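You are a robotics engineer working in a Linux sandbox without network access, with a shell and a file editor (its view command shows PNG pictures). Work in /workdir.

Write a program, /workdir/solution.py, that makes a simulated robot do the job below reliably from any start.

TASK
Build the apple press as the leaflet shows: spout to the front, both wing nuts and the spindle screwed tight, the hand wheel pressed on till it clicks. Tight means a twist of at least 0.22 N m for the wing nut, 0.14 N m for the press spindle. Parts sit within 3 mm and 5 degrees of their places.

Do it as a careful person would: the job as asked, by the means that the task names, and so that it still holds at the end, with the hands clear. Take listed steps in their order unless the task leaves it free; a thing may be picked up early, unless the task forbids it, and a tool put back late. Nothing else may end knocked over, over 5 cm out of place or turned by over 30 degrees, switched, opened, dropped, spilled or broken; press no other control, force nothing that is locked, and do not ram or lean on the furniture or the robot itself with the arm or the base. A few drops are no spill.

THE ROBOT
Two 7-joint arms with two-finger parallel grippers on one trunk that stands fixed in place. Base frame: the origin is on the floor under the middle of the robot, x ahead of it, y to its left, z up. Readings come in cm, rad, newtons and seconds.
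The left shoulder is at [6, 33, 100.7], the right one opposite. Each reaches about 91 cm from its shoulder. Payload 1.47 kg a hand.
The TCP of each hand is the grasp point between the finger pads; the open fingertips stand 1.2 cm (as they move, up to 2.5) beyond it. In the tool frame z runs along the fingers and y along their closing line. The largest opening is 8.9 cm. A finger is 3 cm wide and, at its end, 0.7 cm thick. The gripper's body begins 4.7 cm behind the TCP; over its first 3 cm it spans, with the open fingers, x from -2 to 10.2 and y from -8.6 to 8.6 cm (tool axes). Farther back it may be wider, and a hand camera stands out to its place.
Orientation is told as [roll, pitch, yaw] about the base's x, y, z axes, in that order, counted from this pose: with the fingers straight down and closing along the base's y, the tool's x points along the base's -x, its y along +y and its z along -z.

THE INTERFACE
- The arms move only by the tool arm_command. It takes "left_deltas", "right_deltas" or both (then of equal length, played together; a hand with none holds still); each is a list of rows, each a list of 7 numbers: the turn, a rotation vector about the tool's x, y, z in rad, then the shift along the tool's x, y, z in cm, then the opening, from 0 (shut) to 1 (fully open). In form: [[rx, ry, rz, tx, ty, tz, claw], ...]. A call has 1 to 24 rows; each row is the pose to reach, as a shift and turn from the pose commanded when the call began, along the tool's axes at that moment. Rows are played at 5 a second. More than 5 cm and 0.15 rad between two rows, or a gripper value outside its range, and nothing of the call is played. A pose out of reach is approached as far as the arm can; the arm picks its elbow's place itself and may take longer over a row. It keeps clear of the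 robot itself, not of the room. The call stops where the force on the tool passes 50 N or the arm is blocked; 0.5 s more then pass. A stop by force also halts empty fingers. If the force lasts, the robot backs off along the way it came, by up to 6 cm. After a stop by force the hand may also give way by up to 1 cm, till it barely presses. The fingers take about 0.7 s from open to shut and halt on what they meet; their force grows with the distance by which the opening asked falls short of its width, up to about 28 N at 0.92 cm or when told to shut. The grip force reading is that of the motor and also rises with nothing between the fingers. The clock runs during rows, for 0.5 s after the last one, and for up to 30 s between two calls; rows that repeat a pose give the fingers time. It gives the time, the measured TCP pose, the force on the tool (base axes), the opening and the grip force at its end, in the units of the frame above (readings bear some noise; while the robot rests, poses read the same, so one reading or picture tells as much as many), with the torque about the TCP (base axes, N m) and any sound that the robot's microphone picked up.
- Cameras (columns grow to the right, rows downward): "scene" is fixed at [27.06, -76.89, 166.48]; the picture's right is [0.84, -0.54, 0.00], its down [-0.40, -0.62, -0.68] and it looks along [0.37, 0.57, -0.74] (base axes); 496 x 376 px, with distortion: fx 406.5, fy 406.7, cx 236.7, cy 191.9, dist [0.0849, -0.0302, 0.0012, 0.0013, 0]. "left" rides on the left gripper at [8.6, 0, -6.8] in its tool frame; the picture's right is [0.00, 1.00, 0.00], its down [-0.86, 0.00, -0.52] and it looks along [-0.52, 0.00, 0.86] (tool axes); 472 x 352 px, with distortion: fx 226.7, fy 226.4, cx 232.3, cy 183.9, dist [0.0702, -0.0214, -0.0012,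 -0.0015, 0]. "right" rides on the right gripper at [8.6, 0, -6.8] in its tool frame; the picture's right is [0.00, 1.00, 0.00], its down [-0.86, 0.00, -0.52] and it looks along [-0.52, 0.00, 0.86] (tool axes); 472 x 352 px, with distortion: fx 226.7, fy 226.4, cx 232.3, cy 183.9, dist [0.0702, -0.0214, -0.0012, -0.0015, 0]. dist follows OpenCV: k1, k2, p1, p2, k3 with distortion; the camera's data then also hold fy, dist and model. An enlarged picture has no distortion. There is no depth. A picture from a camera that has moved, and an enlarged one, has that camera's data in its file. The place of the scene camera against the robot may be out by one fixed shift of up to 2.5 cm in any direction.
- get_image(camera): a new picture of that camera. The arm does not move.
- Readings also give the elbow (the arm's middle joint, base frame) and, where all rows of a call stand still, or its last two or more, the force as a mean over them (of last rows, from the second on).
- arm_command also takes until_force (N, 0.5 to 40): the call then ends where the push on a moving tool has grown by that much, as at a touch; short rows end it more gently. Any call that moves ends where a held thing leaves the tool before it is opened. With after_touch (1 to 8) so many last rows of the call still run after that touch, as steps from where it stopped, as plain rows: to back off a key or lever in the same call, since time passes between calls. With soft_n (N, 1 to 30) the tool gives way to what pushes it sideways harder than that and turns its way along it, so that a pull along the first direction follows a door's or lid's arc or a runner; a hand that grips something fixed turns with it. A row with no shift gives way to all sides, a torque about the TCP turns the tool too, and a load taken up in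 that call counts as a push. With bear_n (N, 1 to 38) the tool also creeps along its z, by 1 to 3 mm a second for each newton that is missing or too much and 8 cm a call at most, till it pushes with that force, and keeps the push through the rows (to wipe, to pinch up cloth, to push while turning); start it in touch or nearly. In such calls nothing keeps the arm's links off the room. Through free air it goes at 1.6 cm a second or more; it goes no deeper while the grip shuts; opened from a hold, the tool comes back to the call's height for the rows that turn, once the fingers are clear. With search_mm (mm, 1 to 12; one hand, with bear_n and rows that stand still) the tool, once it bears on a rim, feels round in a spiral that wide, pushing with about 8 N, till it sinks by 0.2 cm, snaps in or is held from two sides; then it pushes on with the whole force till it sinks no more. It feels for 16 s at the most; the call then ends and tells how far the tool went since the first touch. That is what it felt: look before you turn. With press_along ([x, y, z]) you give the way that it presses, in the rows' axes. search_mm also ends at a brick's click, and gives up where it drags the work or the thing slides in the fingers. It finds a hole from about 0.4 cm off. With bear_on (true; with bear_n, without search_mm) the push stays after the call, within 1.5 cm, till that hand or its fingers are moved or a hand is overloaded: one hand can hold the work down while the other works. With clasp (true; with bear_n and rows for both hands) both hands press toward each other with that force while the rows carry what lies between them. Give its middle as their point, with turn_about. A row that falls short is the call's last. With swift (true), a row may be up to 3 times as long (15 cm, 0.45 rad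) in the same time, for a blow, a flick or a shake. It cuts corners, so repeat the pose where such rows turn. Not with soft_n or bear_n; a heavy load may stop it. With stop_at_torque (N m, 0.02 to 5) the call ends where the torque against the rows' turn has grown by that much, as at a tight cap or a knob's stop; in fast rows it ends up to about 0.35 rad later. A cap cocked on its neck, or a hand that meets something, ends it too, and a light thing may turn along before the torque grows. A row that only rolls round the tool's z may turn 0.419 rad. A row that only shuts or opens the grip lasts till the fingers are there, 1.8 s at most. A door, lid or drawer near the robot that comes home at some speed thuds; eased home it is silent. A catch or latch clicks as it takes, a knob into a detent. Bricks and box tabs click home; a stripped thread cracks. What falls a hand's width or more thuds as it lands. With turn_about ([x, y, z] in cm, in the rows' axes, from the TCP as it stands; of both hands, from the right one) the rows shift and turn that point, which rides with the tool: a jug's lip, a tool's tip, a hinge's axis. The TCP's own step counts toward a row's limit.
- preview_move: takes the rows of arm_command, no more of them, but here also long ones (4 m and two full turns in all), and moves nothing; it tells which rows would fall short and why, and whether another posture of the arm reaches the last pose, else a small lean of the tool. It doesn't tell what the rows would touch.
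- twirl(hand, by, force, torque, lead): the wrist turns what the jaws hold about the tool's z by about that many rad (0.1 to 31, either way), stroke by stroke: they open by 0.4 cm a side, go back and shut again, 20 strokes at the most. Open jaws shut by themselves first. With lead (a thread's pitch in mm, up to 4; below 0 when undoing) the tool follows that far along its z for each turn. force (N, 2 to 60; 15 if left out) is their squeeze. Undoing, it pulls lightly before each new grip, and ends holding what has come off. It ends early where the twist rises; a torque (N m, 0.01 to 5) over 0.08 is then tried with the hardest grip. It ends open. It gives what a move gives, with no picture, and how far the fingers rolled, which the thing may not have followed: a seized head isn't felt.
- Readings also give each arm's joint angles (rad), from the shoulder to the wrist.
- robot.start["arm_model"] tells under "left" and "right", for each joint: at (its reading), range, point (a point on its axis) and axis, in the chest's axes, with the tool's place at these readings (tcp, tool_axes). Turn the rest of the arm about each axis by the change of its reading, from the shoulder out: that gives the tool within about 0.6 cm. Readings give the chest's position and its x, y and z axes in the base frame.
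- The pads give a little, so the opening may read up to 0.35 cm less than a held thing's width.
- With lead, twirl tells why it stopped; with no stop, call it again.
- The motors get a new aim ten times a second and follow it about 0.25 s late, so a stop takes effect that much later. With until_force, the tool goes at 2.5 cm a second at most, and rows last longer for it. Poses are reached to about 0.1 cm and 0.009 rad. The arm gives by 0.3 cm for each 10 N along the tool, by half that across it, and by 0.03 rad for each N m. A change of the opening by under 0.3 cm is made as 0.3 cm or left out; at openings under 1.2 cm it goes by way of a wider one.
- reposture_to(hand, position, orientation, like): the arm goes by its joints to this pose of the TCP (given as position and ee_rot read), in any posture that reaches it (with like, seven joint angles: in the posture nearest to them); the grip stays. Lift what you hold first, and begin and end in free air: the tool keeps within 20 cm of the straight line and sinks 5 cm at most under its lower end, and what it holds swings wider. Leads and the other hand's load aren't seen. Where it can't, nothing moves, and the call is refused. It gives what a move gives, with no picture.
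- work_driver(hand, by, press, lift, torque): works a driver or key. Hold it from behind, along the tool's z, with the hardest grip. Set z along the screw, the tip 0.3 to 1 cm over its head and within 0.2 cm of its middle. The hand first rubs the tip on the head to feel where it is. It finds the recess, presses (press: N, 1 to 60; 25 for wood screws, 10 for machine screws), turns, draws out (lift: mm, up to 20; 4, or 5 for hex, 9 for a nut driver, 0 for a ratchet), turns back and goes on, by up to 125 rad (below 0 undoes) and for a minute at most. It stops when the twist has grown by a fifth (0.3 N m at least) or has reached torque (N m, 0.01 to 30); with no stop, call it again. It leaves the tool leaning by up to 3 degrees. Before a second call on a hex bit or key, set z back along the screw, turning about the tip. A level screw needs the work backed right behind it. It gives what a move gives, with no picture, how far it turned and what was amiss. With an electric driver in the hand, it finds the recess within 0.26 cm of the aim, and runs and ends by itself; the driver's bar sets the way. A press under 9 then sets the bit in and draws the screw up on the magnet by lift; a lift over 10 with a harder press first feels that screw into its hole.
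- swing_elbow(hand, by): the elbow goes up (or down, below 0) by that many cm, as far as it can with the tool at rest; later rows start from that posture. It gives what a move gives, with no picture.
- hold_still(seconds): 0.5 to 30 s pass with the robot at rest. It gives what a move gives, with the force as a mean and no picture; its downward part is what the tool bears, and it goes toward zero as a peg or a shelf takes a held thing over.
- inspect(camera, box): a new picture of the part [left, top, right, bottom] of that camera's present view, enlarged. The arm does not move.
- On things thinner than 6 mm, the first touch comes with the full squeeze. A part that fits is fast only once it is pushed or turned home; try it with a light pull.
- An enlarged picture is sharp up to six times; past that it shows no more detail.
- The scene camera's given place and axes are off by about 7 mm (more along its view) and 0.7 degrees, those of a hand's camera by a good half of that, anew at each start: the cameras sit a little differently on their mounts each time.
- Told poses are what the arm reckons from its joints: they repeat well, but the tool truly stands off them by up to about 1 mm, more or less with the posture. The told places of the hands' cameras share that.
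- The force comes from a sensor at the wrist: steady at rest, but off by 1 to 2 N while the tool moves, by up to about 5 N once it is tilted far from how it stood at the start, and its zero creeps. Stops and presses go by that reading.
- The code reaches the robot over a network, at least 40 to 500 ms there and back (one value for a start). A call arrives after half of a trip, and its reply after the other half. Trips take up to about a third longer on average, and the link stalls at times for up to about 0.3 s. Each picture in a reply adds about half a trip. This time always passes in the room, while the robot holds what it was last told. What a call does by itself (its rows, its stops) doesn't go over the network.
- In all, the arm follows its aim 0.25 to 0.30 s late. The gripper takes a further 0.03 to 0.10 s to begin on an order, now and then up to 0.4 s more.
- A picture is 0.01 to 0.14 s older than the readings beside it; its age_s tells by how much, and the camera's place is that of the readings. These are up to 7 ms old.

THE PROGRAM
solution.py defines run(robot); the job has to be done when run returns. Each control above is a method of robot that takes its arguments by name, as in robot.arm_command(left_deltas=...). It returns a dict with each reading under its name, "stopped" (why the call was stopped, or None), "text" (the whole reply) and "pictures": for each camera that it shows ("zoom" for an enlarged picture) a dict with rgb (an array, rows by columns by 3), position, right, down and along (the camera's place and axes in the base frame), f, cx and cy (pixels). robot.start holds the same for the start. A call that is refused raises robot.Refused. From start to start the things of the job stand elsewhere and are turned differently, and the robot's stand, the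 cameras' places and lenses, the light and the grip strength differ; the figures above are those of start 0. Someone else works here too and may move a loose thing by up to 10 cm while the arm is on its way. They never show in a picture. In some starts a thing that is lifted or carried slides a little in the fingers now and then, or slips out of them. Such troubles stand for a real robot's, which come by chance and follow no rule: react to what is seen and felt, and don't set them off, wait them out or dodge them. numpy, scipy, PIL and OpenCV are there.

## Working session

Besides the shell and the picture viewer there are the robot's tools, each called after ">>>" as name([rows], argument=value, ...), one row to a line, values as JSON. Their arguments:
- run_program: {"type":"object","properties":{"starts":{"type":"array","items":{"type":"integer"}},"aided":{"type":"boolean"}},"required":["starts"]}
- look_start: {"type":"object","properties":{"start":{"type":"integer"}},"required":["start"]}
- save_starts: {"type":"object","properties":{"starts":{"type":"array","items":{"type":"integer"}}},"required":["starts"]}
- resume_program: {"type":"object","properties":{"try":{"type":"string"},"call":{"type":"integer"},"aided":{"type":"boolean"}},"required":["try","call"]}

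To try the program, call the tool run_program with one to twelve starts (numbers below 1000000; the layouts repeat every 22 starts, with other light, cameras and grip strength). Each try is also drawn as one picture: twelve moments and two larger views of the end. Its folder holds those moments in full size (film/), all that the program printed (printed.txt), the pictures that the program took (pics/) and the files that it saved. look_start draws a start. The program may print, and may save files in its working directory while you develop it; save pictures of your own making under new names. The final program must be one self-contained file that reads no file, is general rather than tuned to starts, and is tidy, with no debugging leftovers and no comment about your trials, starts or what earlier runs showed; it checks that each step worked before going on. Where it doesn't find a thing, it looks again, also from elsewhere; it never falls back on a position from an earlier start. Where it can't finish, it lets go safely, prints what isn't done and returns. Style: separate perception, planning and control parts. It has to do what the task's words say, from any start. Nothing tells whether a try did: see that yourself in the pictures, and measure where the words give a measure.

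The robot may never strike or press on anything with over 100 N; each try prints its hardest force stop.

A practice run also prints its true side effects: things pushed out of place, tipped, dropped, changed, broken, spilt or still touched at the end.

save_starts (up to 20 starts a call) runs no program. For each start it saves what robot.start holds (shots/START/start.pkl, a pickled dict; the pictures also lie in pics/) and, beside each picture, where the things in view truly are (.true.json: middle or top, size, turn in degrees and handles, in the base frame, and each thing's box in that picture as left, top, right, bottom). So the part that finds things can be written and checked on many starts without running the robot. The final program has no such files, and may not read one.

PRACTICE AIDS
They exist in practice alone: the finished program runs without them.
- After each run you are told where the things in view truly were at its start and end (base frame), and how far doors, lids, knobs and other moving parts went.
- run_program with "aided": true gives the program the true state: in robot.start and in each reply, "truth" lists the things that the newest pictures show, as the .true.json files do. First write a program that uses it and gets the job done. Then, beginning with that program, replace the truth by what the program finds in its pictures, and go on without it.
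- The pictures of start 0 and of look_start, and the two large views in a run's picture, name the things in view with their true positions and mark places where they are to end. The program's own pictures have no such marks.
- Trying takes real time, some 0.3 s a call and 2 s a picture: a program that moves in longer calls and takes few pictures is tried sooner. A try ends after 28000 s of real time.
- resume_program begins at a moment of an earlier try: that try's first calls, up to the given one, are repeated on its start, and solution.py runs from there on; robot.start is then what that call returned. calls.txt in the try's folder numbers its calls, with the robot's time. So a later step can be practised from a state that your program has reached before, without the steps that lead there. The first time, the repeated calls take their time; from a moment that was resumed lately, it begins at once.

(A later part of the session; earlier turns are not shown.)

```bash
cd /workdir; cat src/h_lookout.py; cat src/g_control.py
```

```text
# ======================================================================================
# Control: looking about
# ======================================================================================

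FINGER_SHOTS = ((0.2, (130, 190, 340, 346)), (0.55, (100, 150, 370, 352)), (1.0, (45, 72, 425, 352)))
FINGER_STATIONS = {"right": -58, "left": 32}
STATIONS = (("left", 47), ("left", 21), ("right", -6), ("right", -33), ("right", -60))
OVERVIEW, TILES = (70, 0, 400, 246), ((138, 95, 326, 235), (138, 0, 326, 140))


def corners_of(thing):
    return apply(thing.pose, np.vstack([solid.corners for solid in thing.kind.shape.solids]))


def ball(point, radius):
    return point + radius * np.vstack([np.eye(3), -np.eye(3)])


class Lookout:
    """Takes pictures with the hands' cameras and keeps the scene up to date."""

    def __init__(self, mover):
        self.mover, self.scene, self.planner, self.hands = mover, mover.scene, mover.planner, mover.hands
        self.last_seen = {}

    def survey(self, shifted_by=(0, 0)):
        """Pictures of the whole table, as (hand, picture, tool pose, box)."""
        shots = []
        for name, y in STATIONS:
            hand = self.hands[name]
            self.mover.travel(hand, outward(53 + shifted_by[0], y + shifted_by[1], 112, 31 * DEG), opening=FULL_OPENING)
            shots += [(hand, hand.picture(box), hand.pose, box) for box in (OVERVIEW,) + TILES]
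        return shots

    @staticmethod
    def views_for(kind, shots):
        """Large parts are looked for in the overviews, small ones in the enlarged tiles."""
        small = kind.shape.extent < 4.5 and kind.name != "stave"
        return [hand.view_of(picture, tool, FULL_OPENING) for hand, picture, tool, box in shots if (box in TILES) == small]

    def shoot_fingers(self, hand):
        self.mover.travel(hand, outward(70, FINGER_STATIONS[hand.name], 104, 50 * DEG))
        shots = []
        for claw, box in FINGER_SHOTS:
            hand.open_to(claw * FULL_OPENING)
            hand.call("hold_still", seconds=0.6)
            shots.append((hand.picture(box), hand.width))
        return finger_views(shots)

    def sides_of(self, hand, thing, count):
        """Viewpoints on a thing that differ as much as possible."""
        options = [o for o in self.planner.viewpoints(hand.name, thing.middle, 36, hand.balls) if o[0] < 2.6]
        chosen = options[:1]
        while len(chosen) < min(count, len(options)):
            chosen.append(max(options, key=lambda o: min(gap(o[2], c[2])[1] + 0.02 * gap(o[2], c[2])[0] for c in chosen)))
        return sorted(chosen, key=lambda option: option[3][6]), len(options)

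    def calibrate(self, hand, fingers, targets):
        """Finds how the camera sits on the hand, from its fingers and from a part seen from several sides."""
        (sides, _), thing = max(((self.sides_of(hand, thing, 5), thing) for thing in targets), key=lambda e: e[0][1])
        shape, sights = thing.kind.shape, []
        for _, _, pose, joints in sides:
            self.mover.travel(hand, pose, joints)
            view = hand.look(corners_of(thing), 3.0)
            found = track([view], shape, thing.pose, ON_LEVEL, 1.5, ())
            if found.support > 0.45:
                sights.append((view, hand.pose, shape))
                thing.pose = found.pose
        for _ in range(2):
            hand.mount, thing.pose = adjust_mount(hand.mount, fingers, sights, thing.pose)
        return thing.pose[2, 3]

    def get_bearings(self):
        """Calibrates the cameras and finds the table and all that stands on it."""
        scene = self.scene
        fingers = {hand: self.shoot_fingers(hand) for hand in self.hands.values()}
        shots = self.survey()
        for hand, views in fingers.items():
            hand.mount = adjust_mount(rough_mount(views), views)[0]
            hand.balance = white_balance([picture for owner, picture, _, box in shots if owner is hand and box == OVERVIEW])
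        scene.table = Solid("table", 0, 200, outline=table_outline(self.views_for(KINDS["base"], shots), scene.level))
        self.read_survey(shots, ("base", "pan", "disc"))
        targets = scene.of("pan") + scene.of("disc")
        if targets:
            scene.level = float(np.mean([self.calibrate(hand, views, targets) for hand, views in fingers.items()]))
        scene.things.clear()
        self.read_survey(shots, [name for name, kind in KINDS.items() if kind.colour != "steel"])
        for kind in KINDS.values():
            self.comb(shots, kind)
        for holder in scene.of("holder"):
            self.last_seen["spindle"] = holder.middle
        for kind in KINDS.values():
            with contextlib.suppress(Trouble):
                self.find(kind)

    def read_survey(self, shots, names):
        """Adds the parts that a survey shows plainly."""
        scene = self.scene
        for kind in (KINDS[name] for name in names):
            scene.things += find_parts(self.views_for(kind, shots), kind, scene.table, scene.level, scene.things, kind.count)

    def comb(self, shots, kind):
        """Looks closely at the likeliest places that a survey shows for the missing parts of a kind."""
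        scene, decoys = self.scene, []
        while (missing := scene.lacks(kind)) and len(decoys) < 3:
            suspects = find_parts(self.views_for(kind, shots), kind, scene.table, scene.level, scene.things + decoys,
                                  missing, FAINT_MERIT)
            decoys += [suspect for suspect in suspects if not self.study(suspect)]
            if not suspects:
                return

    def visit(self, point, distance, tried):
        """Brings a camera over a point, and gives its hand. It shuns the lines of sight in `tried`, and adds to them."""
        def sight_line(tool):
            return (tool @ CAMERA_MOUNT)[:3, 2]

        options = [(cost + 0.01 * gap(h.pose, pose)[0] + 0.3 * gap(h.pose, pose)[1]
                    + sum(4 * ramp(np.linalg.norm(old - sight_line(pose)), 0.7, 0) for old in tried), h, pose, joints)
                   for h in self.hands.values() for reach in (distance, distance + 8)
                   for cost, _, pose, joints in self.planner.viewpoints(h.name, point, reach, hand_with(FULL_OPENING))]
        if not options:
            raise Trouble("no viewpoint")
        _, hand, pose, joints = min(options, key=lambda option: option[0])
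        tried.append(sight_line(pose))
        self.mover.travel(hand, pose, joints, FULL_OPENING)
        return hand

    def study(self, suspect):
        """Adds to the scene the part that a close look, from one side or two, shows where one is suspected."""
        scene, kind, point, tried = self.scene, suspect.kind, suspect.middle, []
        with contextlib.suppress(Trouble):
            for _ in range(2):
                view = self.visit(point, 28, tried).look(ball(point, kind.shape.extent + 2))
                if found := find_parts([view], kind, patch(point, 1.5), scene.level, scene.things, 1, sure_merit(kind)):
                    scene.things += found
                    return True
        return False

    def look_near(self, kind, point, tried, radius=12):
        """Looks from three new sides for a part near a point; it may also lie on other things, or lean on them."""
        scene, others = self.scene, bodies(self.scene.things)
        views = [self.visit(point, 36, tried).look(ball(point, radius + kind.shape.extent)) for _ in range(3)]
        suspects = find_parts(views, kind, patch(point, radius), scene.level, scene.things, 1, FAINT_MERIT)
        rivals = [merit(views, kind, Fit(s.pose, *support(views, kind.shape, s.pose, others)), others) for s in suspects]
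        value, pose = Tumble(views, kind, point, radius, scene.table, scene.level, others).best() if kind.sites else (0, EYE)
        plainly_askew = value > max(rivals + [sure_merit(kind)]) + 0.08
        if (plainly_askew or not any(self.study(suspect) for suspect in suspects)) and value > sure_merit(kind) + 0.08:
            scene.things.append(Thing(kind, pose))

    def find(self, kind):
        """Finds the missing parts of a kind: first near where one was last seen, then all over the table."""
        scene, tried = self.scene, []
        for shifted_by in ((4, 8), (-3, -8), (0, 0)):
            if scene.lacks(kind) and kind.name in self.last_seen:
                with contextlib.suppress(Trouble):
                    self.look_near(kind, np.array([*self.last_seen[kind.name][:2], scene.level]), tried)
            if scene.lacks(kind):
                self.comb(self.survey(shifted_by), kind)
        if scene.lacks(kind):
            raise Trouble("a %s is missing" % kind.name)

    def refit(self, hand, thing, spreads, reach):
        """Fits a thing anew in a fresh picture from where the hand is."""
        view = hand.look(corners_of(thing))
        return view, track([view], thing.kind.shape, thing.pose, spreads, reach, bodies(self.scene.things, [thing]))

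    def sight(self, hand, thing, spreads=ON_LEVEL, reach=0.6):
        """Brings a thing's pose up to date, and tells whether it is still there."""
        scene, others = self.scene, bodies(self.scene.things, [thing])
        view, found = self.refit(hand, thing, spreads, reach)
        by_outline = 1.2 * found.support if scene.guests(thing) else found.support - 0.22
        value, pose = max(merit([view], thing.kind, found, others), by_outline), found.pose
        if value < 0.68 and thing.host is None and len(thing.kind.stances) > 1:
            for rival, other_pose in search([view], thing.kind, patch(thing.middle, 1.0), scene.level, others):
                if rival > value + 0.06:
                    value, pose = rival, other_pose
        there = value >= sure_merit(thing.kind)
        if there:
            scene.move(thing, pose)
        return there

    def confirm(self, thing, spreads=ON_LEVEL):
        """Tells whether a thing is where it is thought to be, by a look from one good viewpoint or two."""
        tried, distance = [], 24 + thing.kind.shape.extent
        return any(self.sight(self.visit(thing.middle, distance, tried), thing, spreads, 1.0) for _ in range(2))

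    def compare(self, base, things):
        """Measures where parts stand on the base, in a picture whose camera is placed by the base itself."""
        scene, shape = self.scene, base.kind.shape
        view, found = self.refit(self.visit(base.pose[:3, 3] + 4 * UP, 36, []), base, ON_LEVEL, 0.8)
        found = fit([view], shape, found.pose, NEAR_UPRIGHT, 0.2, bodies(scene.things, [base]))
        if found.support < 0.4:
            raise Lost(base)
        view.place(base.pose @ inv(found.pose) @ view.pose)
        for thing in things:
            found = track([view], thing.kind.shape, thing.pose, ON_LEVEL, 0.5, bodies(scene.things, [thing]))
            if found.support > 0.45 and found.count > 60:
                scene.move(thing, found.pose)

    def relocate(self, thing):
        """Looks for a thing that has gone, and takes what stood in it along to where it is now."""
        scene, company = self.scene, [thing] + self.scene.guests(thing)
        known = scene.things[:] = [other for other in scene.things if other not in company]
        self.last_seen[thing.kind.name] = thing.middle
        try:
            self.find(thing.kind)
        except Trouble:
            scene.things += company if thing.placed or not thing.kind.sites else []
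            raise
        if len(company) > 1 or thing.kind.name == "base":
            found = next(other for other in scene.of(thing.kind.name) if other not in known)
            scene.things[:] = known + company
            scene.move(thing, nearest_twin(thing.kind, found.pose, thing.pose))

    def recover(self, thing):
        """Finds out what has become of a thing that was not where it was expected."""
        root = thing
        while root.host:
            root = root.host
        for suspect in dict.fromkeys([root, thing]):
            loose = suspect.kind.sites and not suspect.placed and suspect.host in [None] + self.scene.of("rack")
            if loose or not self.confirm(suspect):
                self.relocate(suspect)

    def check_host(self, hand, host, spreads):
        """Measures, past the load, where the thing stands that is to receive it."""
        _, found = self.refit(hand, host, spreads, 0.6)
        if found.support < 0.35:
            raise Lost(host)
        self.scene.move(host, found.pose)

    def check_grasp(self, hand):
        """Measures how the load lies in the hand."""
        load = hand.load
        view = hand.look(corners_of(load))
        found = fit_held(view, load.kind.shape, load.pose, hand.pose, bodies(self.scene.things, [load]))
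        if found.support < 0.3:
            raise Lost(load, "has shifted in the hand")
        hand.grasp, load.pose = inv(hand.pose) @ found.pose, found.pose
        return found


# ======================================================================================
# Control: moving the hands
# ======================================================================================

FAST, STEADY, SLOW, CREEP = 3.0, 1.0, 0.35, 0.1
ROW_TURN, ROWS_PER_CALL = 0.11, 22
HARDEST_GRIP, SNUG, KNOCK = 28.0, 0.08, 12.0
DOWN = turn(y=PI)


def line(start, goal, step):
    """Poses on the straight way between two poses, at most `step` apart."""
    distance, angle = gap(start, goal)
    count = int(max(distance / step, angle / ROW_TURN)) + 1
    return [blend(start, goal, (k + 1) / count) for k in range(count)]


def outward(x, y, z, tilt):
    """A tool pose with the camera on the far side and the fingers tilted away from the robot."""
    return shift(x, y, z) @ turn(z=PI) @ turn(y=tilt) @ DOWN


class Hand:
    """One arm with its gripper and camera.

    `aim` is the pose last commanded, `load` the thing that the hand holds, `grasp` that thing's pose in it,
    `span` the opening with which it was taken, and `tare` the twist read just before the jaws shut.
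    """

    def __init__(self, robot, readings, sounds, name, arm):
        self.robot, self.readings, self.sounds, self.name, self.arm = robot, readings, sounds, name, arm
        self.lens = {key: value for key, value in robot.start["pictures"][name].items() if key != "rgb"}
        self.mount, self.balance = CAMERA_MOUNT, 1.0
        self.aim, self.claw = self.pose, 1.0
        self.load, self.grasp, self.span, self.tare = None, EYE, 0.0, 0.0
        self.rest = outward(40, 1.5 * arm.shoulder[1], 112, 25 * DEG)

    def read(self, key):
        return np.array(self.readings[self.name + "_" + key], float)

    @property
    def pose(self):
        return frame(self.read("position"), Rotation.from_euler("xyz", self.read("ee_rot")).as_matrix().T) @ DOWN

    @property
    def joints(self):
        return self.read("joint angles")

    @property
    def width(self):
        return float(self.read("grip_width"))

    @property
    def balls(self):
        return hand_with(self.width, (self.load.kind.shape, self.grasp) if self.load else None)

    def call(self, control, **arguments):
        """Calls a control of the robot and keeps its readings. Gives why it was stopped, or None."""
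        try:
            reply = getattr(self.robot, control)(**arguments)
        except self.robot.Refused as refusal:
            raise Trouble("%s was refused: %s" % (control, refusal))
        self.readings.update(reply)
        self.sounds.append(str(reply.get("heard", "")))
        if self.load:
            self.load.pose = self.pose @ self.grasp
            if "left the tool" in (reply["stopped"] or "") or self.width < 0.8 * self.span - 0.1:
                self.aim = self.pose
                raise Lost(self.load, "slipped")
        return reply["stopped"]

    def rows(self, steps, **guards):
        """Plays rows of (turn, shift), and rests at the last."""
        rows = [[*map(float, step), self.claw] for step in steps]
        return self.call("arm_command", **{self.name + "_deltas": rows + 2 * rows[-1:]}, **guards)

    def follow(self, poses, **guards):
        """Leads the tool through poses, one a row. Gives why it was stopped, or None."""
        for first in range(0, len(poses), ROWS_PER_CALL):
            path = np.array([self.aim, *poses[first:first + ROWS_PER_CALL]])
            stopped = self.rows([(*rotvec(step), *step[:3, 3]) for step in inv(self.aim) @ path[1:]], **guards)
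            if stopped:
                way = [pose for a, b in zip(path, path[1:]) for pose in [a, *line(a, b, 0.05)]]
                self.aim = min(way, key=lambda pose: np.linalg.norm((pose - self.pose)[:3, 3])) if guards else self.pose
                return stopped
            self.aim = path[-1]
        return None

    def pass_through(self, poses, **guards):
        """Follows poses in free air, checks that the last is reached, and corrects the reckoned aim by it."""
        stopped = self.follow(poses, **guards)
        miss = inv(self.aim) @ self.pose
        shifts, angles = (error - np.clip(error, -grain, grain)
                          for error, grain in ((miss[:3, 3], 0.08), (rotvec(miss), 0.006)))
        self.aim = self.aim @ shift(*shifts) @ turn(*angles)
        if stopped or gap(self.pose, poses[-1])[0] > 1.0:
            raise Trouble("the %s hand did not arrive: %s" % (self.name, stopped or "out of reach"))

    def go(self, goal, step=STEADY, **guards):
        distance, angle = gap(self.aim, goal)
        if distance > 0.03 or angle > 0.003:
            self.pass_through(line(self.aim, goal, step), **guards)

    def feel(self, goal, step, force):
        """Moves toward a pose till something is touched, and tells whether it was."""
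        return self.follow(line(self.aim, goal, step), until_force=force) is not None

    def seek(self, force, width):
        """Bears down, and feels round in a spiral (mm wide) till the load sinks in."""
        self.rows([np.zeros(6)], bear_n=force, search_mm=width, press_along=(-self.aim[2, :3]).tolist())
        self.aim = self.pose

    def twirl(self, angle, lead):
        """Turns a screw stroke by stroke, and tells whether it came to a stop. The jaws end open."""
        stopped = self.call("twirl", hand=self.name, by=angle, lead=lead, torque=SNUG, force=HARDEST_GRIP)
        self.aim, self.claw = self.pose, self.width / FULL_OPENING
        return stopped is not None

    def twist(self, torque):
        """Rolls the shut hand slowly clockwise, and tells whether what it holds took the torque."""
        backward = max(0.0, self.tare - self.read("ft_torque")[2])
        rows = [(0, 0, LAST_TURN * (k + 1) / ROWS_PER_CALL, 0, 0, 0) for k in range(ROWS_PER_CALL)]
        stopped = self.rows(rows, stop_at_torque=float(torque + backward))
        self.aim = self.pose
        return "torque grew" in (stopped or "")

    def relax(self):
        """Stops pushing: the aim goes to where the tool is."""
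        if gap(self.aim, self.pose)[0] > 0.15:
            self.follow(line(self.aim, self.pose, SLOW))

    def swing(self, first, last):
        """Leads the tool along the way that it takes when all joints turn at once between two postures."""
        tools = self.arm.chain(np.linspace(first, last, 21))[0]
        steps = np.array([gap(a, b) for a, b in zip(tools, tools[1:])])
        count = 2 + int(1.25 * 20 * (steps / (FAST, ROW_TURN)).max())
        shares = np.linspace(0, 1, count + 1)[1:, None]
        self.pass_through(self.arm.chain(first + (last - first) * (shares - 0.04 * np.sin(2 * PI * shares)))[0])

    def take_posture(self, pose, joints):
        angles = Rotation.from_matrix((pose @ DOWN)[:3, :3]).as_euler("xyz")
        self.call("reposture_to", hand=self.name, position=pose[:3, 3].tolist(), orientation=angles.tolist(),
                  like=joints.tolist())
        self.call("hold_still", seconds=0.6)
        self.aim = pose if gap(pose, self.pose)[0] < 0.2 else self.pose

    def open_to(self, opening):
        claw = float(np.clip(opening / FULL_OPENING, 0, 1))
        if abs(claw - self.claw) > 0.01:
            self.claw = claw
            self.rows([np.zeros(6)])

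    def shut(self):
        self.tare = self.read("ft_torque")[2]
        self.open_to(0)

    def picture(self, box):
        return self.robot.inspect(camera=self.name, box=[int(side) for side in box])["pictures"]["zoom"]

    def view_of(self, picture, tool, opening, distance=48.0):
        return View(picture, tool @ self.mount, [(finger_screen(round(opening, 1)), tool)], self.balance, distance)

    def pixels(self, points):
        """Where points lie in the camera's whole, distorted picture."""
        p = apply(inv(self.pose @ self.mount), points)
        flat = np.clip(p[:, :2] / np.maximum(p[:, 2:], 1.0), -1.2, 1.2)
        squares, (k1, k2) = (flat ** 2).sum(1, keepdims=True), self.lens["dist"][:2]
        return flat * (1 + k1 * squares + k2 * squares ** 2) * self.lens["f"] + (self.lens["cx"], self.lens["cy"])

    def look(self, points, margin=1.0):
        """An enlarged view that takes in the points, as far as the camera sees them."""
        pixels, size = self.pixels(points), np.array(self.robot.start["pictures"][self.name]["rgb"].shape[1::-1])
        distance = max(5.0, apply(inv(self.pose @ self.mount), np.mean(points, axis=0))[2])
        border = margin * self.lens["f"] / distance
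        low, high = np.clip(pixels.min(0) - border, 0, size), np.clip(pixels.max(0) + border, 0, size)
        half = size * np.clip(((high - low) / size).max(), 1 / 6, 1) / 2
        centre = np.clip((low + high) / 2, half, size - half)
        return self.view_of(self.picture([*centre - half, *centre + half]), self.pose, self.width, distance)


class Mover:
    """Moves the hands about the scene, one at a time, while the other rests at its side."""

    def __init__(self, robot):
        self.readings, self.sounds = dict(robot.start), []
        chest = frame(robot.start["chest position"], robot.start["chest axes"])
        arms = {name: Arm(robot.start["arm_model"][name], chest) for name in ("right", "left")}
        self.hands = {name: Hand(robot, self.readings, self.sounds, name, arm) for name, arm in arms.items()}
        self.scene = Scene()
        self.planner = Planner(arms, self.scene)

    def heard_snap(self):
        return any("snap" in sound or "click" in sound for sound in self.sounds)

    def unfold(self):
        """Brings both arms to rest, in the kind of posture that the planner reckons with."""
        for hand in self.hands.values():
            hand.take_posture(hand.rest, hand.arm.solve(hand.rest)[0][0])

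    def rest(self, hand):
        if gap(hand.pose, hand.rest)[0] > 3:
            self._travel(hand, hand.rest, hand.arm.solve(hand.rest)[0][0])

    def travel(self, hand, goal, joints=None, opening=None):
        """Goes through free air to a pose, and on the way sets the fingers of an empty hand."""
        for other in self.hands.values():
            if other is not hand:
                self.rest(other)
        self._travel(hand, goal, hand.arm.solve(goal, joints)[0][0], opening)

    def _travel(self, hand, goal, joints, opening=None):
        arriving = hand.balls if opening is None else hand_with(opening)
        out, postures, into = self.planner.route(hand.name, (hand.aim, hand.joints, hand.balls),
                                                 (goal, joints, arriving), [hand.load])
        hand.go(out, STEADY if hand.load else 2 * STEADY)
        if opening is not None:
            hand.claw = min(1.0, opening / FULL_OPENING)
        for first, last in zip(postures, postures[1:]):
            hand.swing(first, last)
        if np.abs(hand.joints - postures[-1]).max() > 0.5:
            hand.take_posture(into, postures[-1])
        hand.go(goal, STEADY, until_force=KNOCK)
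```

```bash
cd /workdir; sed -n 330,520p runs/059_start16/calls.txt | cut -c1-170 | awk '{print}' | head -5; wc -l runs/059_start16/calls.txt; grep -n -i "stopp\|left the" runs/059_start16/calls.txt | cut -c1-200 | tail -30; ls runs/059_start16; ls runs/059_start16/pics | wc -l
```

```text
330 839.5 s arm_command
331 841.7 s arm_command
332 843.0 s arm_command
333 843.1 s inspect
334 844.4 s arm_command
1042 runs/059_start16/calls.txt
calls.txt
film
film.png
pics
printed.txt
solution.py
644
```

```bash
cd /workdir; cat src/f_planning.py
```

```text
# ======================================================================================
# Planning: grips, places and routes
# ======================================================================================

FAR = 3.0
LEAST_CLEARANCE = 0.12
ROOMY, TIGHT = (0.8, 0.45), (0.8, 0.45, LEAST_CLEARANCE)
TRANSIT_CLEARANCE = 1.3
HOVER = 1.5
LOOSE_HEIGHT = 8.0
LAST_TURN = 1.0


class Trouble(Exception):
    """Something did not go as planned; the step may be tried again."""


class Lost(Trouble):
    """A thing is not where it was thought to be."""

    def __init__(self, thing, how="is not where it was"):
        super().__init__("the %s %s" % (thing.kind.name, how))
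        self.thing = thing


@dataclass
class Scene:
    """What is known of the room: the table's height and outline, and the things on it."""
    level: float = 74.0
    table: Solid = None
    things: list = field(default_factory=list)

    def of(self, name, placed=None):
        return [t for t in self.things if t.kind.name == name and placed in (None, t.placed)]

    def one(self, name):
        if not self.of(name):
            raise Trouble("the %s is missing" % name)
        return self.of(name)[0]

    def lacks(self, kind):
        return kind.count - len(self.of(kind.name))

    def guests(self, host):
        """All that stands in or on a thing."""
        return [guest for thing in self.things if thing.host is host for guest in [thing] + self.guests(thing)]

    def move(self, thing, pose):
        """Gives a thing a new pose, and takes its guests along."""
        change = pose @ inv(thing.pose)
        for moved in [thing] + self.guests(thing):
            moved.pose = change @ moved.pose


def clearance(balls, obstacles, level=-np.inf):
    """Per set of balls, the least distance to the obstacles and the table, up to FAR."""
    flat = balls.reshape(-1, 4)
    if not len(flat):
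        return np.zeros(balls.shape[:-2])
    centres, radii = flat[:, :3], flat[:, 3]
    least = np.minimum(FAR, centres[:, 2] - radii - level)
    low, high = (centres - radii[:, None]).min(0), (centres + radii[:, None]).max(0)
    for shape, pose in obstacles:
        middle = apply(pose, shape.middle)
        if np.linalg.norm(middle - np.clip(middle, low, high)) > shape.extent + FAR:
            continue
        local = apply(inv(pose), centres)
        near = np.flatnonzero((np.abs(local - shape.middle) - shape.half).max(1) - radii < least)
        if len(near):
            least[near] = np.minimum(least[near], shape.distance(local[near]) - radii[near])
    return least.reshape(balls.shape[:-1]).min(-1)


def hand_with(opening, load=None):
    """The balls of the hand and of what it holds; `load` is (shape, its pose in the tool frame)."""
    balls = hand_balls(round(min(opening, FULL_OPENING), 1))
    if load is None:
        return balls
    points = apply(load[1], thinned(load[0].points, 400))
    return np.vstack([balls, np.pad(points, ((0, 0), (0, 1)))])


@dataclass
class Grip:
    """The tool's pose in a part's frame while the jaws are shut on one of its sites."""
    tool: np.ndarray
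    site: Site
    cost: float


@functools.lru_cache(None)
def grips_of(name):
    kind, grips = KINDS[name], []
    for site in kind.sites:
        steps = int(site.askew / (7.5 * DEG) + 0.01)
        for tilt, (rank, depth), offset in itertools.product(
                7.5 * DEG * np.arange(-steps, steps + 1), enumerate(site.depths), site.offsets):
            tool = (site.at @ turn(y=tilt) @ shift(-np.sign(tilt) * offset, 0, fingertip(site.width) - depth)
                    @ turn(y=PI))
            balls = carried(tool, hand_with(site.width + 0.5))
            if (tilt or not offset) and clearance(balls, [(kind.shape, EYE)]) > LEAST_CLEARANCE:
                grips += [Grip(tool @ flip, site, site.cost + 0.5 * rank + abs(offset)) for flip in turns(2)]
    return grips


@dataclass
class Berth:
    """A pose in which a part stays put. It goes in and out along the vertical, over the length `entry`.

    `host` is the thing that fixes that pose, and `upright` asks for a tool that points straight down.
    A part that is let go leaning falls into the pose `fallen`.
    """
    pose: np.ndarray
    entry: float = 0.0
    host: Thing = None
    upright: bool = False
    fallen: np.ndarray = None

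    @property
    def rest(self):
        return self.pose if self.fallen is None else self.fallen


@dataclass
class Hold:
    """How a hand takes a part from a berth or leaves it there; the open hand comes and goes along `away`."""
    hand: str
    grip: Grip
    tool: np.ndarray
    joints: np.ndarray
    opening: float
    away: np.ndarray

    @property
    def part(self):
        return self.tool @ inv(self.grip.tool)

    @property
    def standoff(self):
        return shift(*self.away) @ self.tool


class Holds:
    """All the ways in which the hands reach a part in one berth. Collisions are checked on demand."""

    STANDOFF = 5.0

    def __init__(self, arms, scene, thing, berth, banned=()):
        self.arms, self.level, self.berth = arms, scene.level, berth
        self.others, self.itself = bodies(scene.things, [thing]), [(thing.kind.shape, berth.pose)]
        self.grips = grips_of(thing.kind.name)
        tools = berth.pose @ np.array(thing.kind.twins)[:, None] @ np.array([g.tool for g in self.grips])
        index = np.tile(np.arange(len(self.grips)), len(thing.kind.twins))
        tools = tools.reshape(-1, 4, 4)
        tilt = np.arccos(np.clip(-tools[:, 2, 2], -1, 1))
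        sight = np.arccos(-(tools @ CAMERA_MOUNT)[:, 2, 2].clip(-1, 1))
        cost = (np.array([g.cost for g in self.grips])[index] + 0.5 * (tilt / (30 * DEG)) ** 2
                + 2.0 * ramp(sight, 40 * DEG, 80 * DEG))
        keep = np.flatnonzero(tilt < (2.5 if berth.upright else 62) * DEG)
        columns = []
        for number, (hand, arm) in enumerate(arms.items()):
            joints, good = arm.solve(tools[keep])
            for tool in (tool for other, tool in banned if other == hand):
                good &= (np.abs(tools[keep] - tool)[:, :3].max(1) > (0.7, 0.7, 0.1, 2.0)).any(1)
            raised = joints.copy()
            raised[good], good[good] = arm.solve(shifted(tools[keep][good], UP * (berth.entry + 3.0)), joints[good])
            good &= np.abs(raised - joints).max(1) < 0.3 + 0.06 * berth.entry
            _, headroom = arm.solve(shifted(tools[keep][good], UP * (berth.entry + 10.0)), raised[good])
            rows = keep[good]
            strain = np.maximum(arm.strain(joints[good]), arm.strain(raised[good])) + 1.5 * ~headroom
            columns.append((number * len(self.grips) + index[rows], tools[rows], joints[good], cost[rows] + strain))
        self.keys, self.tools, self.joints, self.costs = (np.concatenate(c) for c in zip(*columns))
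        self.checked = {}

    def cheapest(self):
        """Per pair of hand and grip: the least cost that is not yet ruled out, and the row that has it."""
        costs, rows = np.full(len(self.arms) * len(self.grips), np.inf), np.zeros(len(self.arms) * len(self.grips), int)
        order = np.argsort(-self.costs, kind="stable")
        costs[self.keys[order]], rows[self.keys[order]] = self.costs[order], order
        return costs, rows

    def check(self, row):
        """The hold of a row, or None if the hand would touch something; the row's cost is brought up to date."""
        if row not in self.checked:
            self.checked[row], extra = self._checked(row)
            self.costs[row] += extra
        return self.checked[row]

    def _checked(self, row):
        number, index = divmod(self.keys[row], len(self.grips))
        hand, grip, tool, joints = list(self.arms)[number], self.grips[index], self.tools[row], self.joints[row]
        arm, width = self.arms[hand], grip.site.width
        rises = np.arange(0, self.berth.entry + HOVER, 0.7)[:, None] * UP
        shut = carried(shifted(tool, rises), hand_with(width))
        if (clearance(shut[0], self.others, self.level) < LEAST_CLEARANCE
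                or clearance(arm.forearm(joints[None]), self.others, self.level)[0] < 0.5):
            return None, np.inf
        room = clearance(shut, self.others).min()
        if room < LEAST_CLEARANCE:
            return None, np.inf
        best, cost = None, np.inf
        ways = [-tool[:3, 2]] + ([UP, unit(UP - tool[:3, 2])] if tool[2, 2] > -0.99 else [])
        for (rank, play), (turned, way) in itertools.product(enumerate((2.4, 1.4, 0.7)), enumerate(ways)):
            least = 0.35 * rank + 0.3 * turned
            if least >= cost:
                continue
            opening, away = min(width + play, FULL_OPENING), self.STANDOFF * way
            balls = carried(shifted(tool, np.linspace(0, 1, 8)[:, None] ** 1.3 * away), hand_with(opening))
            side = min(room, clearance(balls, self.others).min())
            value = least + 2.5 * ramp(side, 0.9, LEAST_CLEARANCE)
            if (value < cost and min(side, clearance(balls, self.itself, self.level).min()) > LEAST_CLEARANCE
                    and reaches_along(arm, joints, tool, away)):
                best, cost = Hold(hand, grip, tool, joints, opening, away), value
        return best, cost

    def best(self):
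        """The cheapest hold that is free."""
        while len(self.costs) and np.isfinite(self.costs.min()):
            row = np.argmin(self.costs)
            if row in self.checked:
                return self.checked[row]
            self.check(row)
        return None


def reaches_along(arm, joints, tool, offset):
    """Whether the arm can shift the tool by an offset without a great change of posture."""
    ends, good = arm.solve(shifted(tool, offset), joints)
    return good[0] and np.abs(ends[0] - joints).max() < 0.15 + 0.06 * np.linalg.norm(offset)


def room_at(arm, postures, balls, obstacles, floor):
    """Per posture, the clearance of the hand and the forearm."""
    tools = arm.chain(postures)[0]
    return clearance(np.concatenate([carried(tools, balls), arm.forearm(postures)], 1), obstacles, floor)


def swing_is_free(arm, first, last, balls, obstacles, floor):
    """Whether all joints can turn at once from one posture to another."""
    count = 3 + int(np.abs(last - first) @ (65, 65, 55, 55, 35, 35, 14) / 1.5)
    postures = np.linspace(first, last, count)
    return all(room_at(arm, part, balls, obstacles, floor).min() > TRANSIT_CLEARANCE
               for part in (postures[count // 2:][:1], postures[::6], postures))


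@dataclass
class Move:
    """One hand takes a part from one berth to another without changing its grip."""
    take: Hold
    leave: Hold
    source: Berth
    target: Berth
    cost: float


def direct_move(source, target, limit=np.inf):
    """The cheapest move between two sets of holds, if one costs less than the limit."""
    while True:
        (first, first_rows), (second, second_rows) = source.cheapest(), target.cheapest()
        total = first + second
        keys = np.argsort(total)[:12]
        if total[keys[0]] >= limit:
            return None
        rows = first_rows[keys[0]], second_rows[keys[0]]
        if rows[0] in source.checked and rows[1] in target.checked:
            return Move(source.checked[rows[0]], target.checked[rows[1]], source.berth, target.berth, total[keys[0]])
        for key in keys[total[keys] < min(limit, total[keys[0]] + 0.5)]:
            if source.check(first_rows[key]):
                target.check(second_rows[key])


class Planner:
    """Chooses grips, places for a change of grip, and routes through the scene."""

    GOOD_COST, REGRIP_COST = 7.0, 4.5

    def __init__(self, arms, scene):
        self.arms, self.scene, self.banned = arms, scene, []

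    def holds(self, thing, berth):
        return Holds(self.arms, self.scene, thing, berth, self.banned)

    def berth_of(self, thing):
        """Where a part is now, and how far it has to rise to come free."""
        points, others = apply(thing.pose, thing.kind.shape.points), bodies(self.scene.things, [thing])
        lowest = points[:, 2].min()
        tops = [solid.corners @ pose[2, :3] + pose[2, 3] for shape, pose in others for solid in shape.solids
                if solid.distance(apply(inv(pose), points[points[:, 2] < lowest + 0.3])).min() < 0.1]
        return Berth(thing.pose, max([0.0] + [top.max() - lowest for top in tops]), thing.host)

    def stances_for(self, thing):
        """The ways to set a part down, as (stance, range of yaws, lean, price); it may always lie as it does now."""
        kind, height = thing.kind, (shift(z=-self.scene.level) @ thing.pose)[2]
        ways = [(stance, period, None, 0.0) for stance, period in kind.steady]
        ways += [(stance, period, None, 2.5) for stance, period in kind.stances[len(kind.steady):]
                 if any(np.allclose((stance @ twin)[2], height, atol=0.15) for twin in kind.twins)]
        return ways + [(EYE, 2 * PI, lean, 0.0) for lean in kind.tipped]

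    def spots(self, thing, keep_out=(), per_turn=2):
        """Free berths for a part on the table, near either hand or both, or in its rack or holder; the best first."""
        scene, kind, found = self.scene, thing.kind, []
        others = bodies(scene.things, [thing]) + list(keep_out)
        cells = lattice(2.0, 100, 100, 0) + UP * scene.level
        radii = np.array([np.linalg.norm(cells[:, :2] - arm.shoulder[:2], axis=1) for arm in self.arms.values()])
        keep = (radii.min(0) < 70) & (scene.table.distance(cells) < -0.5)
        cells, radii = cells[keep], radii[:, keep]
        efforts = np.vstack([np.where(radii < 70, ramp(np.abs(radii - 58), 4, 12), np.inf), 5 * ramp(radii.max(0), 60, 100)])
        efforts += 0.8 * ramp(scene.table.distance(cells), -8, -2)
        for stance, period, lean, price in self.stances_for(thing):
            for yaw in np.arange(0, max(period, 0.1) - 0.01, min(max(period, 0.1), PI / 6)):
                pose = turn(z=yaw) @ stance
                middle = apply(pose, kind.shape.middle)
                pose = shift(-middle[0], -middle[1]) @ pose
                points = apply(pose, thinned(kind.shape.points, 120)) + cells[:, None]
                room = clearance(np.pad(points, ((0, 0), (0, 0), (0, 1))), others)
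                inside = scene.table.distance(points.reshape(-1, 3)).reshape(len(cells), -1).max(1) < 0
                around = clearance(np.pad(cells + 3 * UP, ((0, 0), (0, 1)), constant_values=5.0)[:, None], others)
                travel = np.linalg.norm(cells - thing.middle, axis=1)
                for effort in efforts:
                    cost = (price + effort + 2 * ramp(room, FAR, 1.0) + 0.2 * (FAR - around) + 0.012 * travel
                            + np.where(inside & (room > 1.0), 0, np.inf))
                    for _ in range(per_turn):
                        k = np.argmin(cost)
                        if np.isfinite(cost[k]):
                            rest = shift(*cells[k]) @ pose
                            found.append((cost[k], Berth(rest) if lean is None else Berth(rest @ lean, fallen=rest)))
< truncated lines 329-357 >
...turn None
        obstacles, floor = bodies(self.scene.things, [thing]), self.scene.level + LOOSE_HEIGHT
        headroom = [max([pose[2, 3] for _, pose, _ in self.exits(arm, end, balls, obstacles, floor, ROOMY)], default=0)
                    for end in ends]
        return holds[np.argmin(headroom)]

    def ban(self, hold):
        self.banned.append((hold.hand, hold.tool))

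    @contextlib.contextmanager
    def on_trial(self, hold):
        """Bans a hold if there is trouble with it."""
        try:
            yield
        except Trouble:
            self.ban(hold)
            raise

    def easiest(self, things, goal):
        """Which of several equal parts is the easiest to bring to the goal."""
        if len(things) == 1:
            return things[0]
        target, best, cost = self.holds(things[0], goal), None, np.inf
        sources = {thing: self.holds(thing, self.berth_of(thing)) for thing in things}
        for thing, source in sources.items():
            move = direct_move(source, target, cost)
            if move:
                best, cost = thing, move.cost
        return best or min(things, key=lambda t: (sources[t].best() is None, np.linalg.norm(t.middle - goal.pose[:3, 3])))

    def next_move(self, thing, goal):
        """The first move of the cheapest way to the goal that has at most two changes of grip."""
        source, target = self.holds(thing, self.berth_of(thing)), self.holds(thing, goal)
        best = direct_move(source, target)
        cost = best.cost if best else np.inf
        if cost < self.GOOD_COST or not source.best() or not target.best():
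            return best
        onward, reached = [], []
        for price, berth in self.spots(thing):
            stop = self.holds(thing, berth)
            allowed = cost - price - self.REGRIP_COST
            rest = stop if berth.fallen is None else self.holds(thing, Berth(berth.fallen))
            second = direct_move(rest, target, allowed)
            first = direct_move(source, stop, allowed - (second.cost if second else 0))
            if first and second:
                best, cost = first, first.cost + second.cost + price + self.REGRIP_COST
            elif first or second:
                (reached if first else onward).append(((first or second).cost + price, rest if first else stop, first))
            if cost < 1.5 * self.GOOD_COST + self.REGRIP_COST and len(onward) + len(reached) > 8:
                break
        reached, onward = (sorted(stops, key=lambda entry: entry[0])[:20] for stops in (reached, onward))
        for (before, stop, first), (after, next_stop, _) in itertools.product(reached, onward):
            middle = direct_move(stop, next_stop, cost - before - after - 2 * self.REGRIP_COST)
            if middle:
                best, cost = first, before + after + middle.cost + 2 * self.REGRIP_COST
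        return best

    def move_aside(self, thing, keep_out):
        """A move that puts a part on a free spot of the table, away from the given bodies."""
        source, best, cost = self.holds(thing, self.berth_of(thing)), None, np.inf
        for count, (price, berth) in enumerate(self.spots(thing, keep_out)):
            if best and count >= 60:
                break
            lying = tilt_of(berth.rest) > 0.5
            move = direct_move(source, self.holds(thing, berth), cost - price - 3 * lying)
            if move:
                best, cost = move, move.cost + price + 3 * lying
        return best

    def turning_hold(self, thing, seat, site=0):
        """A hold from straight above on one of a screw's sites, which stays free while the screw goes down to its seat."""
        drop = thing.pose[2, 3] - seat[2, 3]
        holds = self.holds(thing, Berth(shift(z=-drop) @ thing.pose, drop, upright=True))
        centred = np.array([grip.site is thing.kind.sites[site] and abs(grip.tool[2, 2]) > 0.999 for grip in holds.grips])
        holds.costs[~centred[holds.keys % len(holds.grips)]] = np.inf
        for number, arm in enumerate(self.arms.values()):
            rows = holds.keys // len(holds.grips) == number
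            rolled, good = arm.solve(holds.tools[rows] @ turn(z=LAST_TURN), holds.joints[rows])
            holds.costs[rows] += arm.strain(rolled) + 5.0 * ~good
        hold = holds.best()
        if hold is None:
            raise Trouble("no hold from which to turn the " + thing.kind.name)
        return replace(hold, tool=shift(z=drop) @ hold.tool)

    def free_ground(self, hand, tool, balls, but):
        """A tool pose just over a free part of the table, leaning as the tool does now, and its posture."""
        scene, arm = self.scene, self.arms[hand]
        low = carried(tool, balls)
        height = tool[2, 3] - (low[:, 2] - low[:, 3]).min() + scene.level + 2 * HOVER
        cells = lattice(4.0, 100, 100, 0) + UP * height
        cells = cells[scene.table.distance(cells) < -7]
        poses = np.vstack([shifted(spin @ shift(*-tool[:3, 3]) @ tool, cells) for spin in turns(6)])
        joints, good = arm.solve(poses)
        poses, joints = poses[good], joints[good]
        lowered, good = arm.solve(shifted(poses, -3 * HOVER * UP), joints)
        room = np.where(good, room_at(arm, lowered, balls, bodies(scene.things, but), -np.inf), 0)
        if not (room > 1.0).any():
            raise Trouble("no free place on the table")
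        k = np.argmin(np.where(room > 1.0,
                               arm.strain(joints) - room + 0.02 * np.linalg.norm((poses - tool)[:, :3, 3], axis=1), np.inf))
        return poses[k], joints[k]

    def exits(self, arm, end, later_balls, obstacles, floor, margins):
        """Ends of straight ways from a pose to where the later balls, too, are in free air, as (length, pose, joints).

        The ways keep the first of the margins that any of them can keep. Roomy ones end well before they have to.
        """
        def is_free(pose):
            return clearance(carried(pose, later_balls), obstacles, floor) > TRANSIT_CLEARANCE + 0.1

        @functools.cache
        def course(number):
            poses = shifted(tool, lengths[:, None] * ways[number])
            postures, good = arm.solve(poses, joints)
            room = clearance(np.concatenate([carried(poses, balls), arm.forearm(postures)], 1), obstacles, self.scene.level)
            return poses, postures, np.where(good & (np.abs(np.diff(postures, axis=0, prepend=[joints])).max(1) < 0.08),
                                             room, -np.inf)

        (tool, joints, balls), lengths = end, np.arange(0.5, 24, 0.5)
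        inward = unit((arm.shoulder - tool[:3, 3]) * (1, 1, 0))
        ways = unit([UP, UP + 0.35 * inward, UP - tool[:3, 2], UP + inward, -tool[:3, 2], 0.3 * UP + inward]
                    + [(x, y, 1) for x, y in polygon(0.2, 8)])
        start = clearance(carried(tool, balls), obstacles, self.scene.level)
        found = [(0.0, tool, joints)] if is_free(tool) else []
        for margin, numbers in itertools.product(margins, (range(6), range(6, len(ways)))):
            for number in numbers:
                poses, postures, room = course(number)
                last = np.logical_and.accumulate(room > min(margin, start - 0.08)).sum() - (4 if margins is ROOMY else 1)
                found += [(lengths[k] + 0.8 * number, poses[k], postures[k]) for k in (3, 7, 13, 19, 27, 35, last)
                          if 0 <= k <= last and room[k] > TRANSIT_CLEARANCE + 0.1 and is_free(poses[k])]
            if found:
                break
        return sorted(found, key=lambda entry: entry[0])

    def route(self, hand, start, goal, but=(), roomy=False):
        """A straight way out, postures to swing through, and the pose from which the goal is reached straight.

        Start and goal are each given as (tool pose, joints, balls of the hand). If it can, the route stays above all
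        loose things, wherever they may stand by now; a roomy route has to, and passes nothing narrowly.
        """
        arm, obstacles = self.arms[hand], bodies(self.scene.things, but)
        balls = start[2] if start[2] is goal[2] else np.vstack([start[2], goal[2]])
        for floor in self.scene.level + np.array([LOOSE_HEIGHT] if roomy else [LOOSE_HEIGHT, 0]):
            outs = self.exits(arm, start, balls, obstacles, floor, ROOMY if roomy else TIGHT + (-0.4,))
            ins = self.exits(arm, goal, balls, obstacles, floor, ROOMY if roomy else TIGHT)
            for out, into in sorted(itertools.product(outs, ins), key=lambda pair: pair[0][0] + pair[1][0])[:300]:
                if swing_is_free(arm, out[2], into[2], balls, obstacles, floor):
                    return out[1], [out[2], into[2]], into[1]
            for out, into in itertools.product(outs[::-1][:4], ins[::-1][:4]):
                high = (out[2] + into[2]) / 2
                high[1:6] = -0.35, 0, 1.9, 0, 1.2
                if all(swing_is_free(arm, end[2], high, balls, obstacles, floor) for end in (out, into)):
                    return out[1], [out[2], high, into[2]], into[1]
        raise Trouble("no free route for the %s hand" % hand)

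    def viewpoints(self, hand, point, distance, balls):
        """Free tool poses from which the hand's camera looks at a point, as (cost, yaw, pose, joints)."""
        arm, poses, views = self.arms[hand], [], []
        for yaw, bearing, lean in itertools.product(np.arange(0, 360, 20) * DEG, np.arange(0, 360, 90) * DEG, (0, 15, 30)):
            if lean or not bearing:
                camera = turn(z=yaw + bearing) @ turn(x=lean * DEG) @ turn(z=-bearing) @ FLIP
                poses.append(shift(*point) @ camera @ shift(z=-distance) @ inv(CAMERA_MOUNT))
                views.append((lean, yaw))
        poses = np.array(poses)
        joints, good = arm.solve(poses)
        good[good] = room_at(arm, joints[good], balls, bodies(self.scene.things), self.scene.level + LOOSE_HEIGHT) > 2.5
        costs = arm.strain(joints) + np.array(views)[:, 0] / 25
        return sorted(((costs[k], views[k][1], poses[k], joints[k]) for k in np.flatnonzero(good)), key=lambda e: e[0])


def posts_of(base):
    return apply(base, [(-POST_X, 0, 0), (POST_X, 0, 0)])


def dragged(base, post, offset):
    """The poses of the base while one post is pulled along; the other post trails behind it."""
    posts, poses = posts_of(base), []
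    for lead in np.linspace(posts[post], posts[post] + offset, 2 + int(np.linalg.norm(offset)))[1:]:
        posts[1 - post], posts[post] = lead + 2 * POST_X * unit(posts[1 - post] - lead), lead
        across = posts[1] - posts[0]
        poses.append(shift(*posts.mean(0)) @ turn(z=np.arctan2(across[1], across[0])))
    return poses


class Walk:
    """Plans how the base is pulled, post by post, to where a hand can work straight down on all its screws."""

    ROD_REACH, MIDDLE_REACH = 66.0, 63.5

    def __init__(self, planner):
        self.planner, self.scene, self.base = planner, planner.scene, planner.scene.one("base")
        rim = self.base.kind.shape.solids[0].outline
        rim = np.vstack([spread(a, b, 1.0) for a, b in zip(rim, np.roll(rim, -1, axis=0))])
        self.rim = np.column_stack([rim, np.full(len(rim), 1.0), np.zeros(len(rim))])
        self.target = self.base.pose

    def shortfall(self, poses):
        """How much farther out the base stands than is comfortable."""
        shoulders = np.array([arm.shoulder[:2] for arm in self.planner.arms.values()])
        places = poses[..., None, :2, 3] + np.array([[-POST_X], [0], [POST_X]]) * poses[..., None, :2, 0]
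        radii = np.linalg.norm(places[..., None, :] - shoulders, axis=-1).min(-1)
        return (radii - (self.ROD_REACH, self.MIDDLE_REACH, self.ROD_REACH)).max(-1)

    def room(self, poses, things):
        return clearance(carried(np.array(poses), self.rim), bodies(things, [self.base]))

    def next_pull(self, base, things, lengths):
        """The post to pull next and how far, as long a step as the things in the way allow."""
        errors = posts_of(self.target) - posts_of(base)
        sizes, least = np.linalg.norm(errors, axis=1), min(0.5, self.room([base], things)[0] - 0.1)
        for post, length in itertools.product(np.argsort(-sizes), lengths):
            offset = unit(errors[post]) * min(length, sizes[post])
            if sizes[post] > 0.8 and self.room(dragged(base, post, offset), things).min() > least:
                return post, offset
        return None

    def plan(self):
        """Chooses where the base is to stand, and gives the poses through which it passes."""
        base, fixed = self.base.pose, [t for t in self.scene.things if not t.kind.sites]
        steps = lattice(1.0, 22, 12, 9)
        poses = shifted(np.array([base @ turn(z=10 * DEG * k) for k in range(-9, 10)])[steps[:, 2].astype(int) + 9],
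                        steps * (1, 1, 0))
        costs = np.linalg.norm(steps * (1, 1, 2.5), axis=1) + 8 * np.maximum(self.shortfall(poses) + 0.7, 0)
        order = np.argsort(costs)[:1500]
        poses, costs = poses[order], costs[order]
        rims = carried(poses, self.rim)[..., :3]
        overhang = self.scene.table.distance(rims.reshape(-1, 3)).reshape(len(poses), -1).max(1)
        costs += np.where((overhang < 1.0) & (self.room(poses, fixed) > 1.5), 0, np.inf)
        for thing in self.scene.things:
            costs += (ramp(self.room(poses, [thing]), 2.5, 1.5)
                      * (0.6 * thing.kind.shape.extent if thing.kind.name != "beam" else 0))
        for k in np.argsort(costs)[:30]:
            self.target, way = poses[k], [base]
            while len(way) < 120 and (pull := self.next_pull(way[-1], fixed, (3.0, 1.5))):
                way += dragged(way[-1], *pull)
            if gap(way[-1], self.target)[0] < 1.2:
                return way
        self.target = base
        return [base]

    def hold(self, post, offset):
        """A hold on a post from which the arm can pull it by the offset."""
        holds = self.planner.holds(self.base, Berth(self.base.pose))
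        near = np.linalg.norm((holds.tools[:, :3, 3] - posts_of(self.base.pose)[post])[:, :2], axis=1) < POST_X
        holds.costs[~near] = np.inf
        holds.costs += 0.8 * np.abs(holds.tools[:, :3, 0] @ unit(offset))
        while hold := holds.best():
            arm = self.planner.arms[hold.hand]
            balls = carried(shifted(hold.tool, np.linspace(0, 1, 6)[:, None] * offset), hand_with(hold.opening))
            if (reaches_along(arm, hold.joints, hold.tool, offset)
                    and reaches_along(arm, hold.joints, hold.tool, offset + hold.away)
                    and clearance(balls, holds.others).min() > 1.0
                    and clearance(carried(hold.tool, hand_with(hold.opening)[hand_with(hold.opening)[:, 3] > 0]),
                                  holds.itself) > 0.8):
                return hold
            holds.costs[np.argmin(holds.costs)] = np.inf
        raise Trouble("no hold on a post of the base")
```

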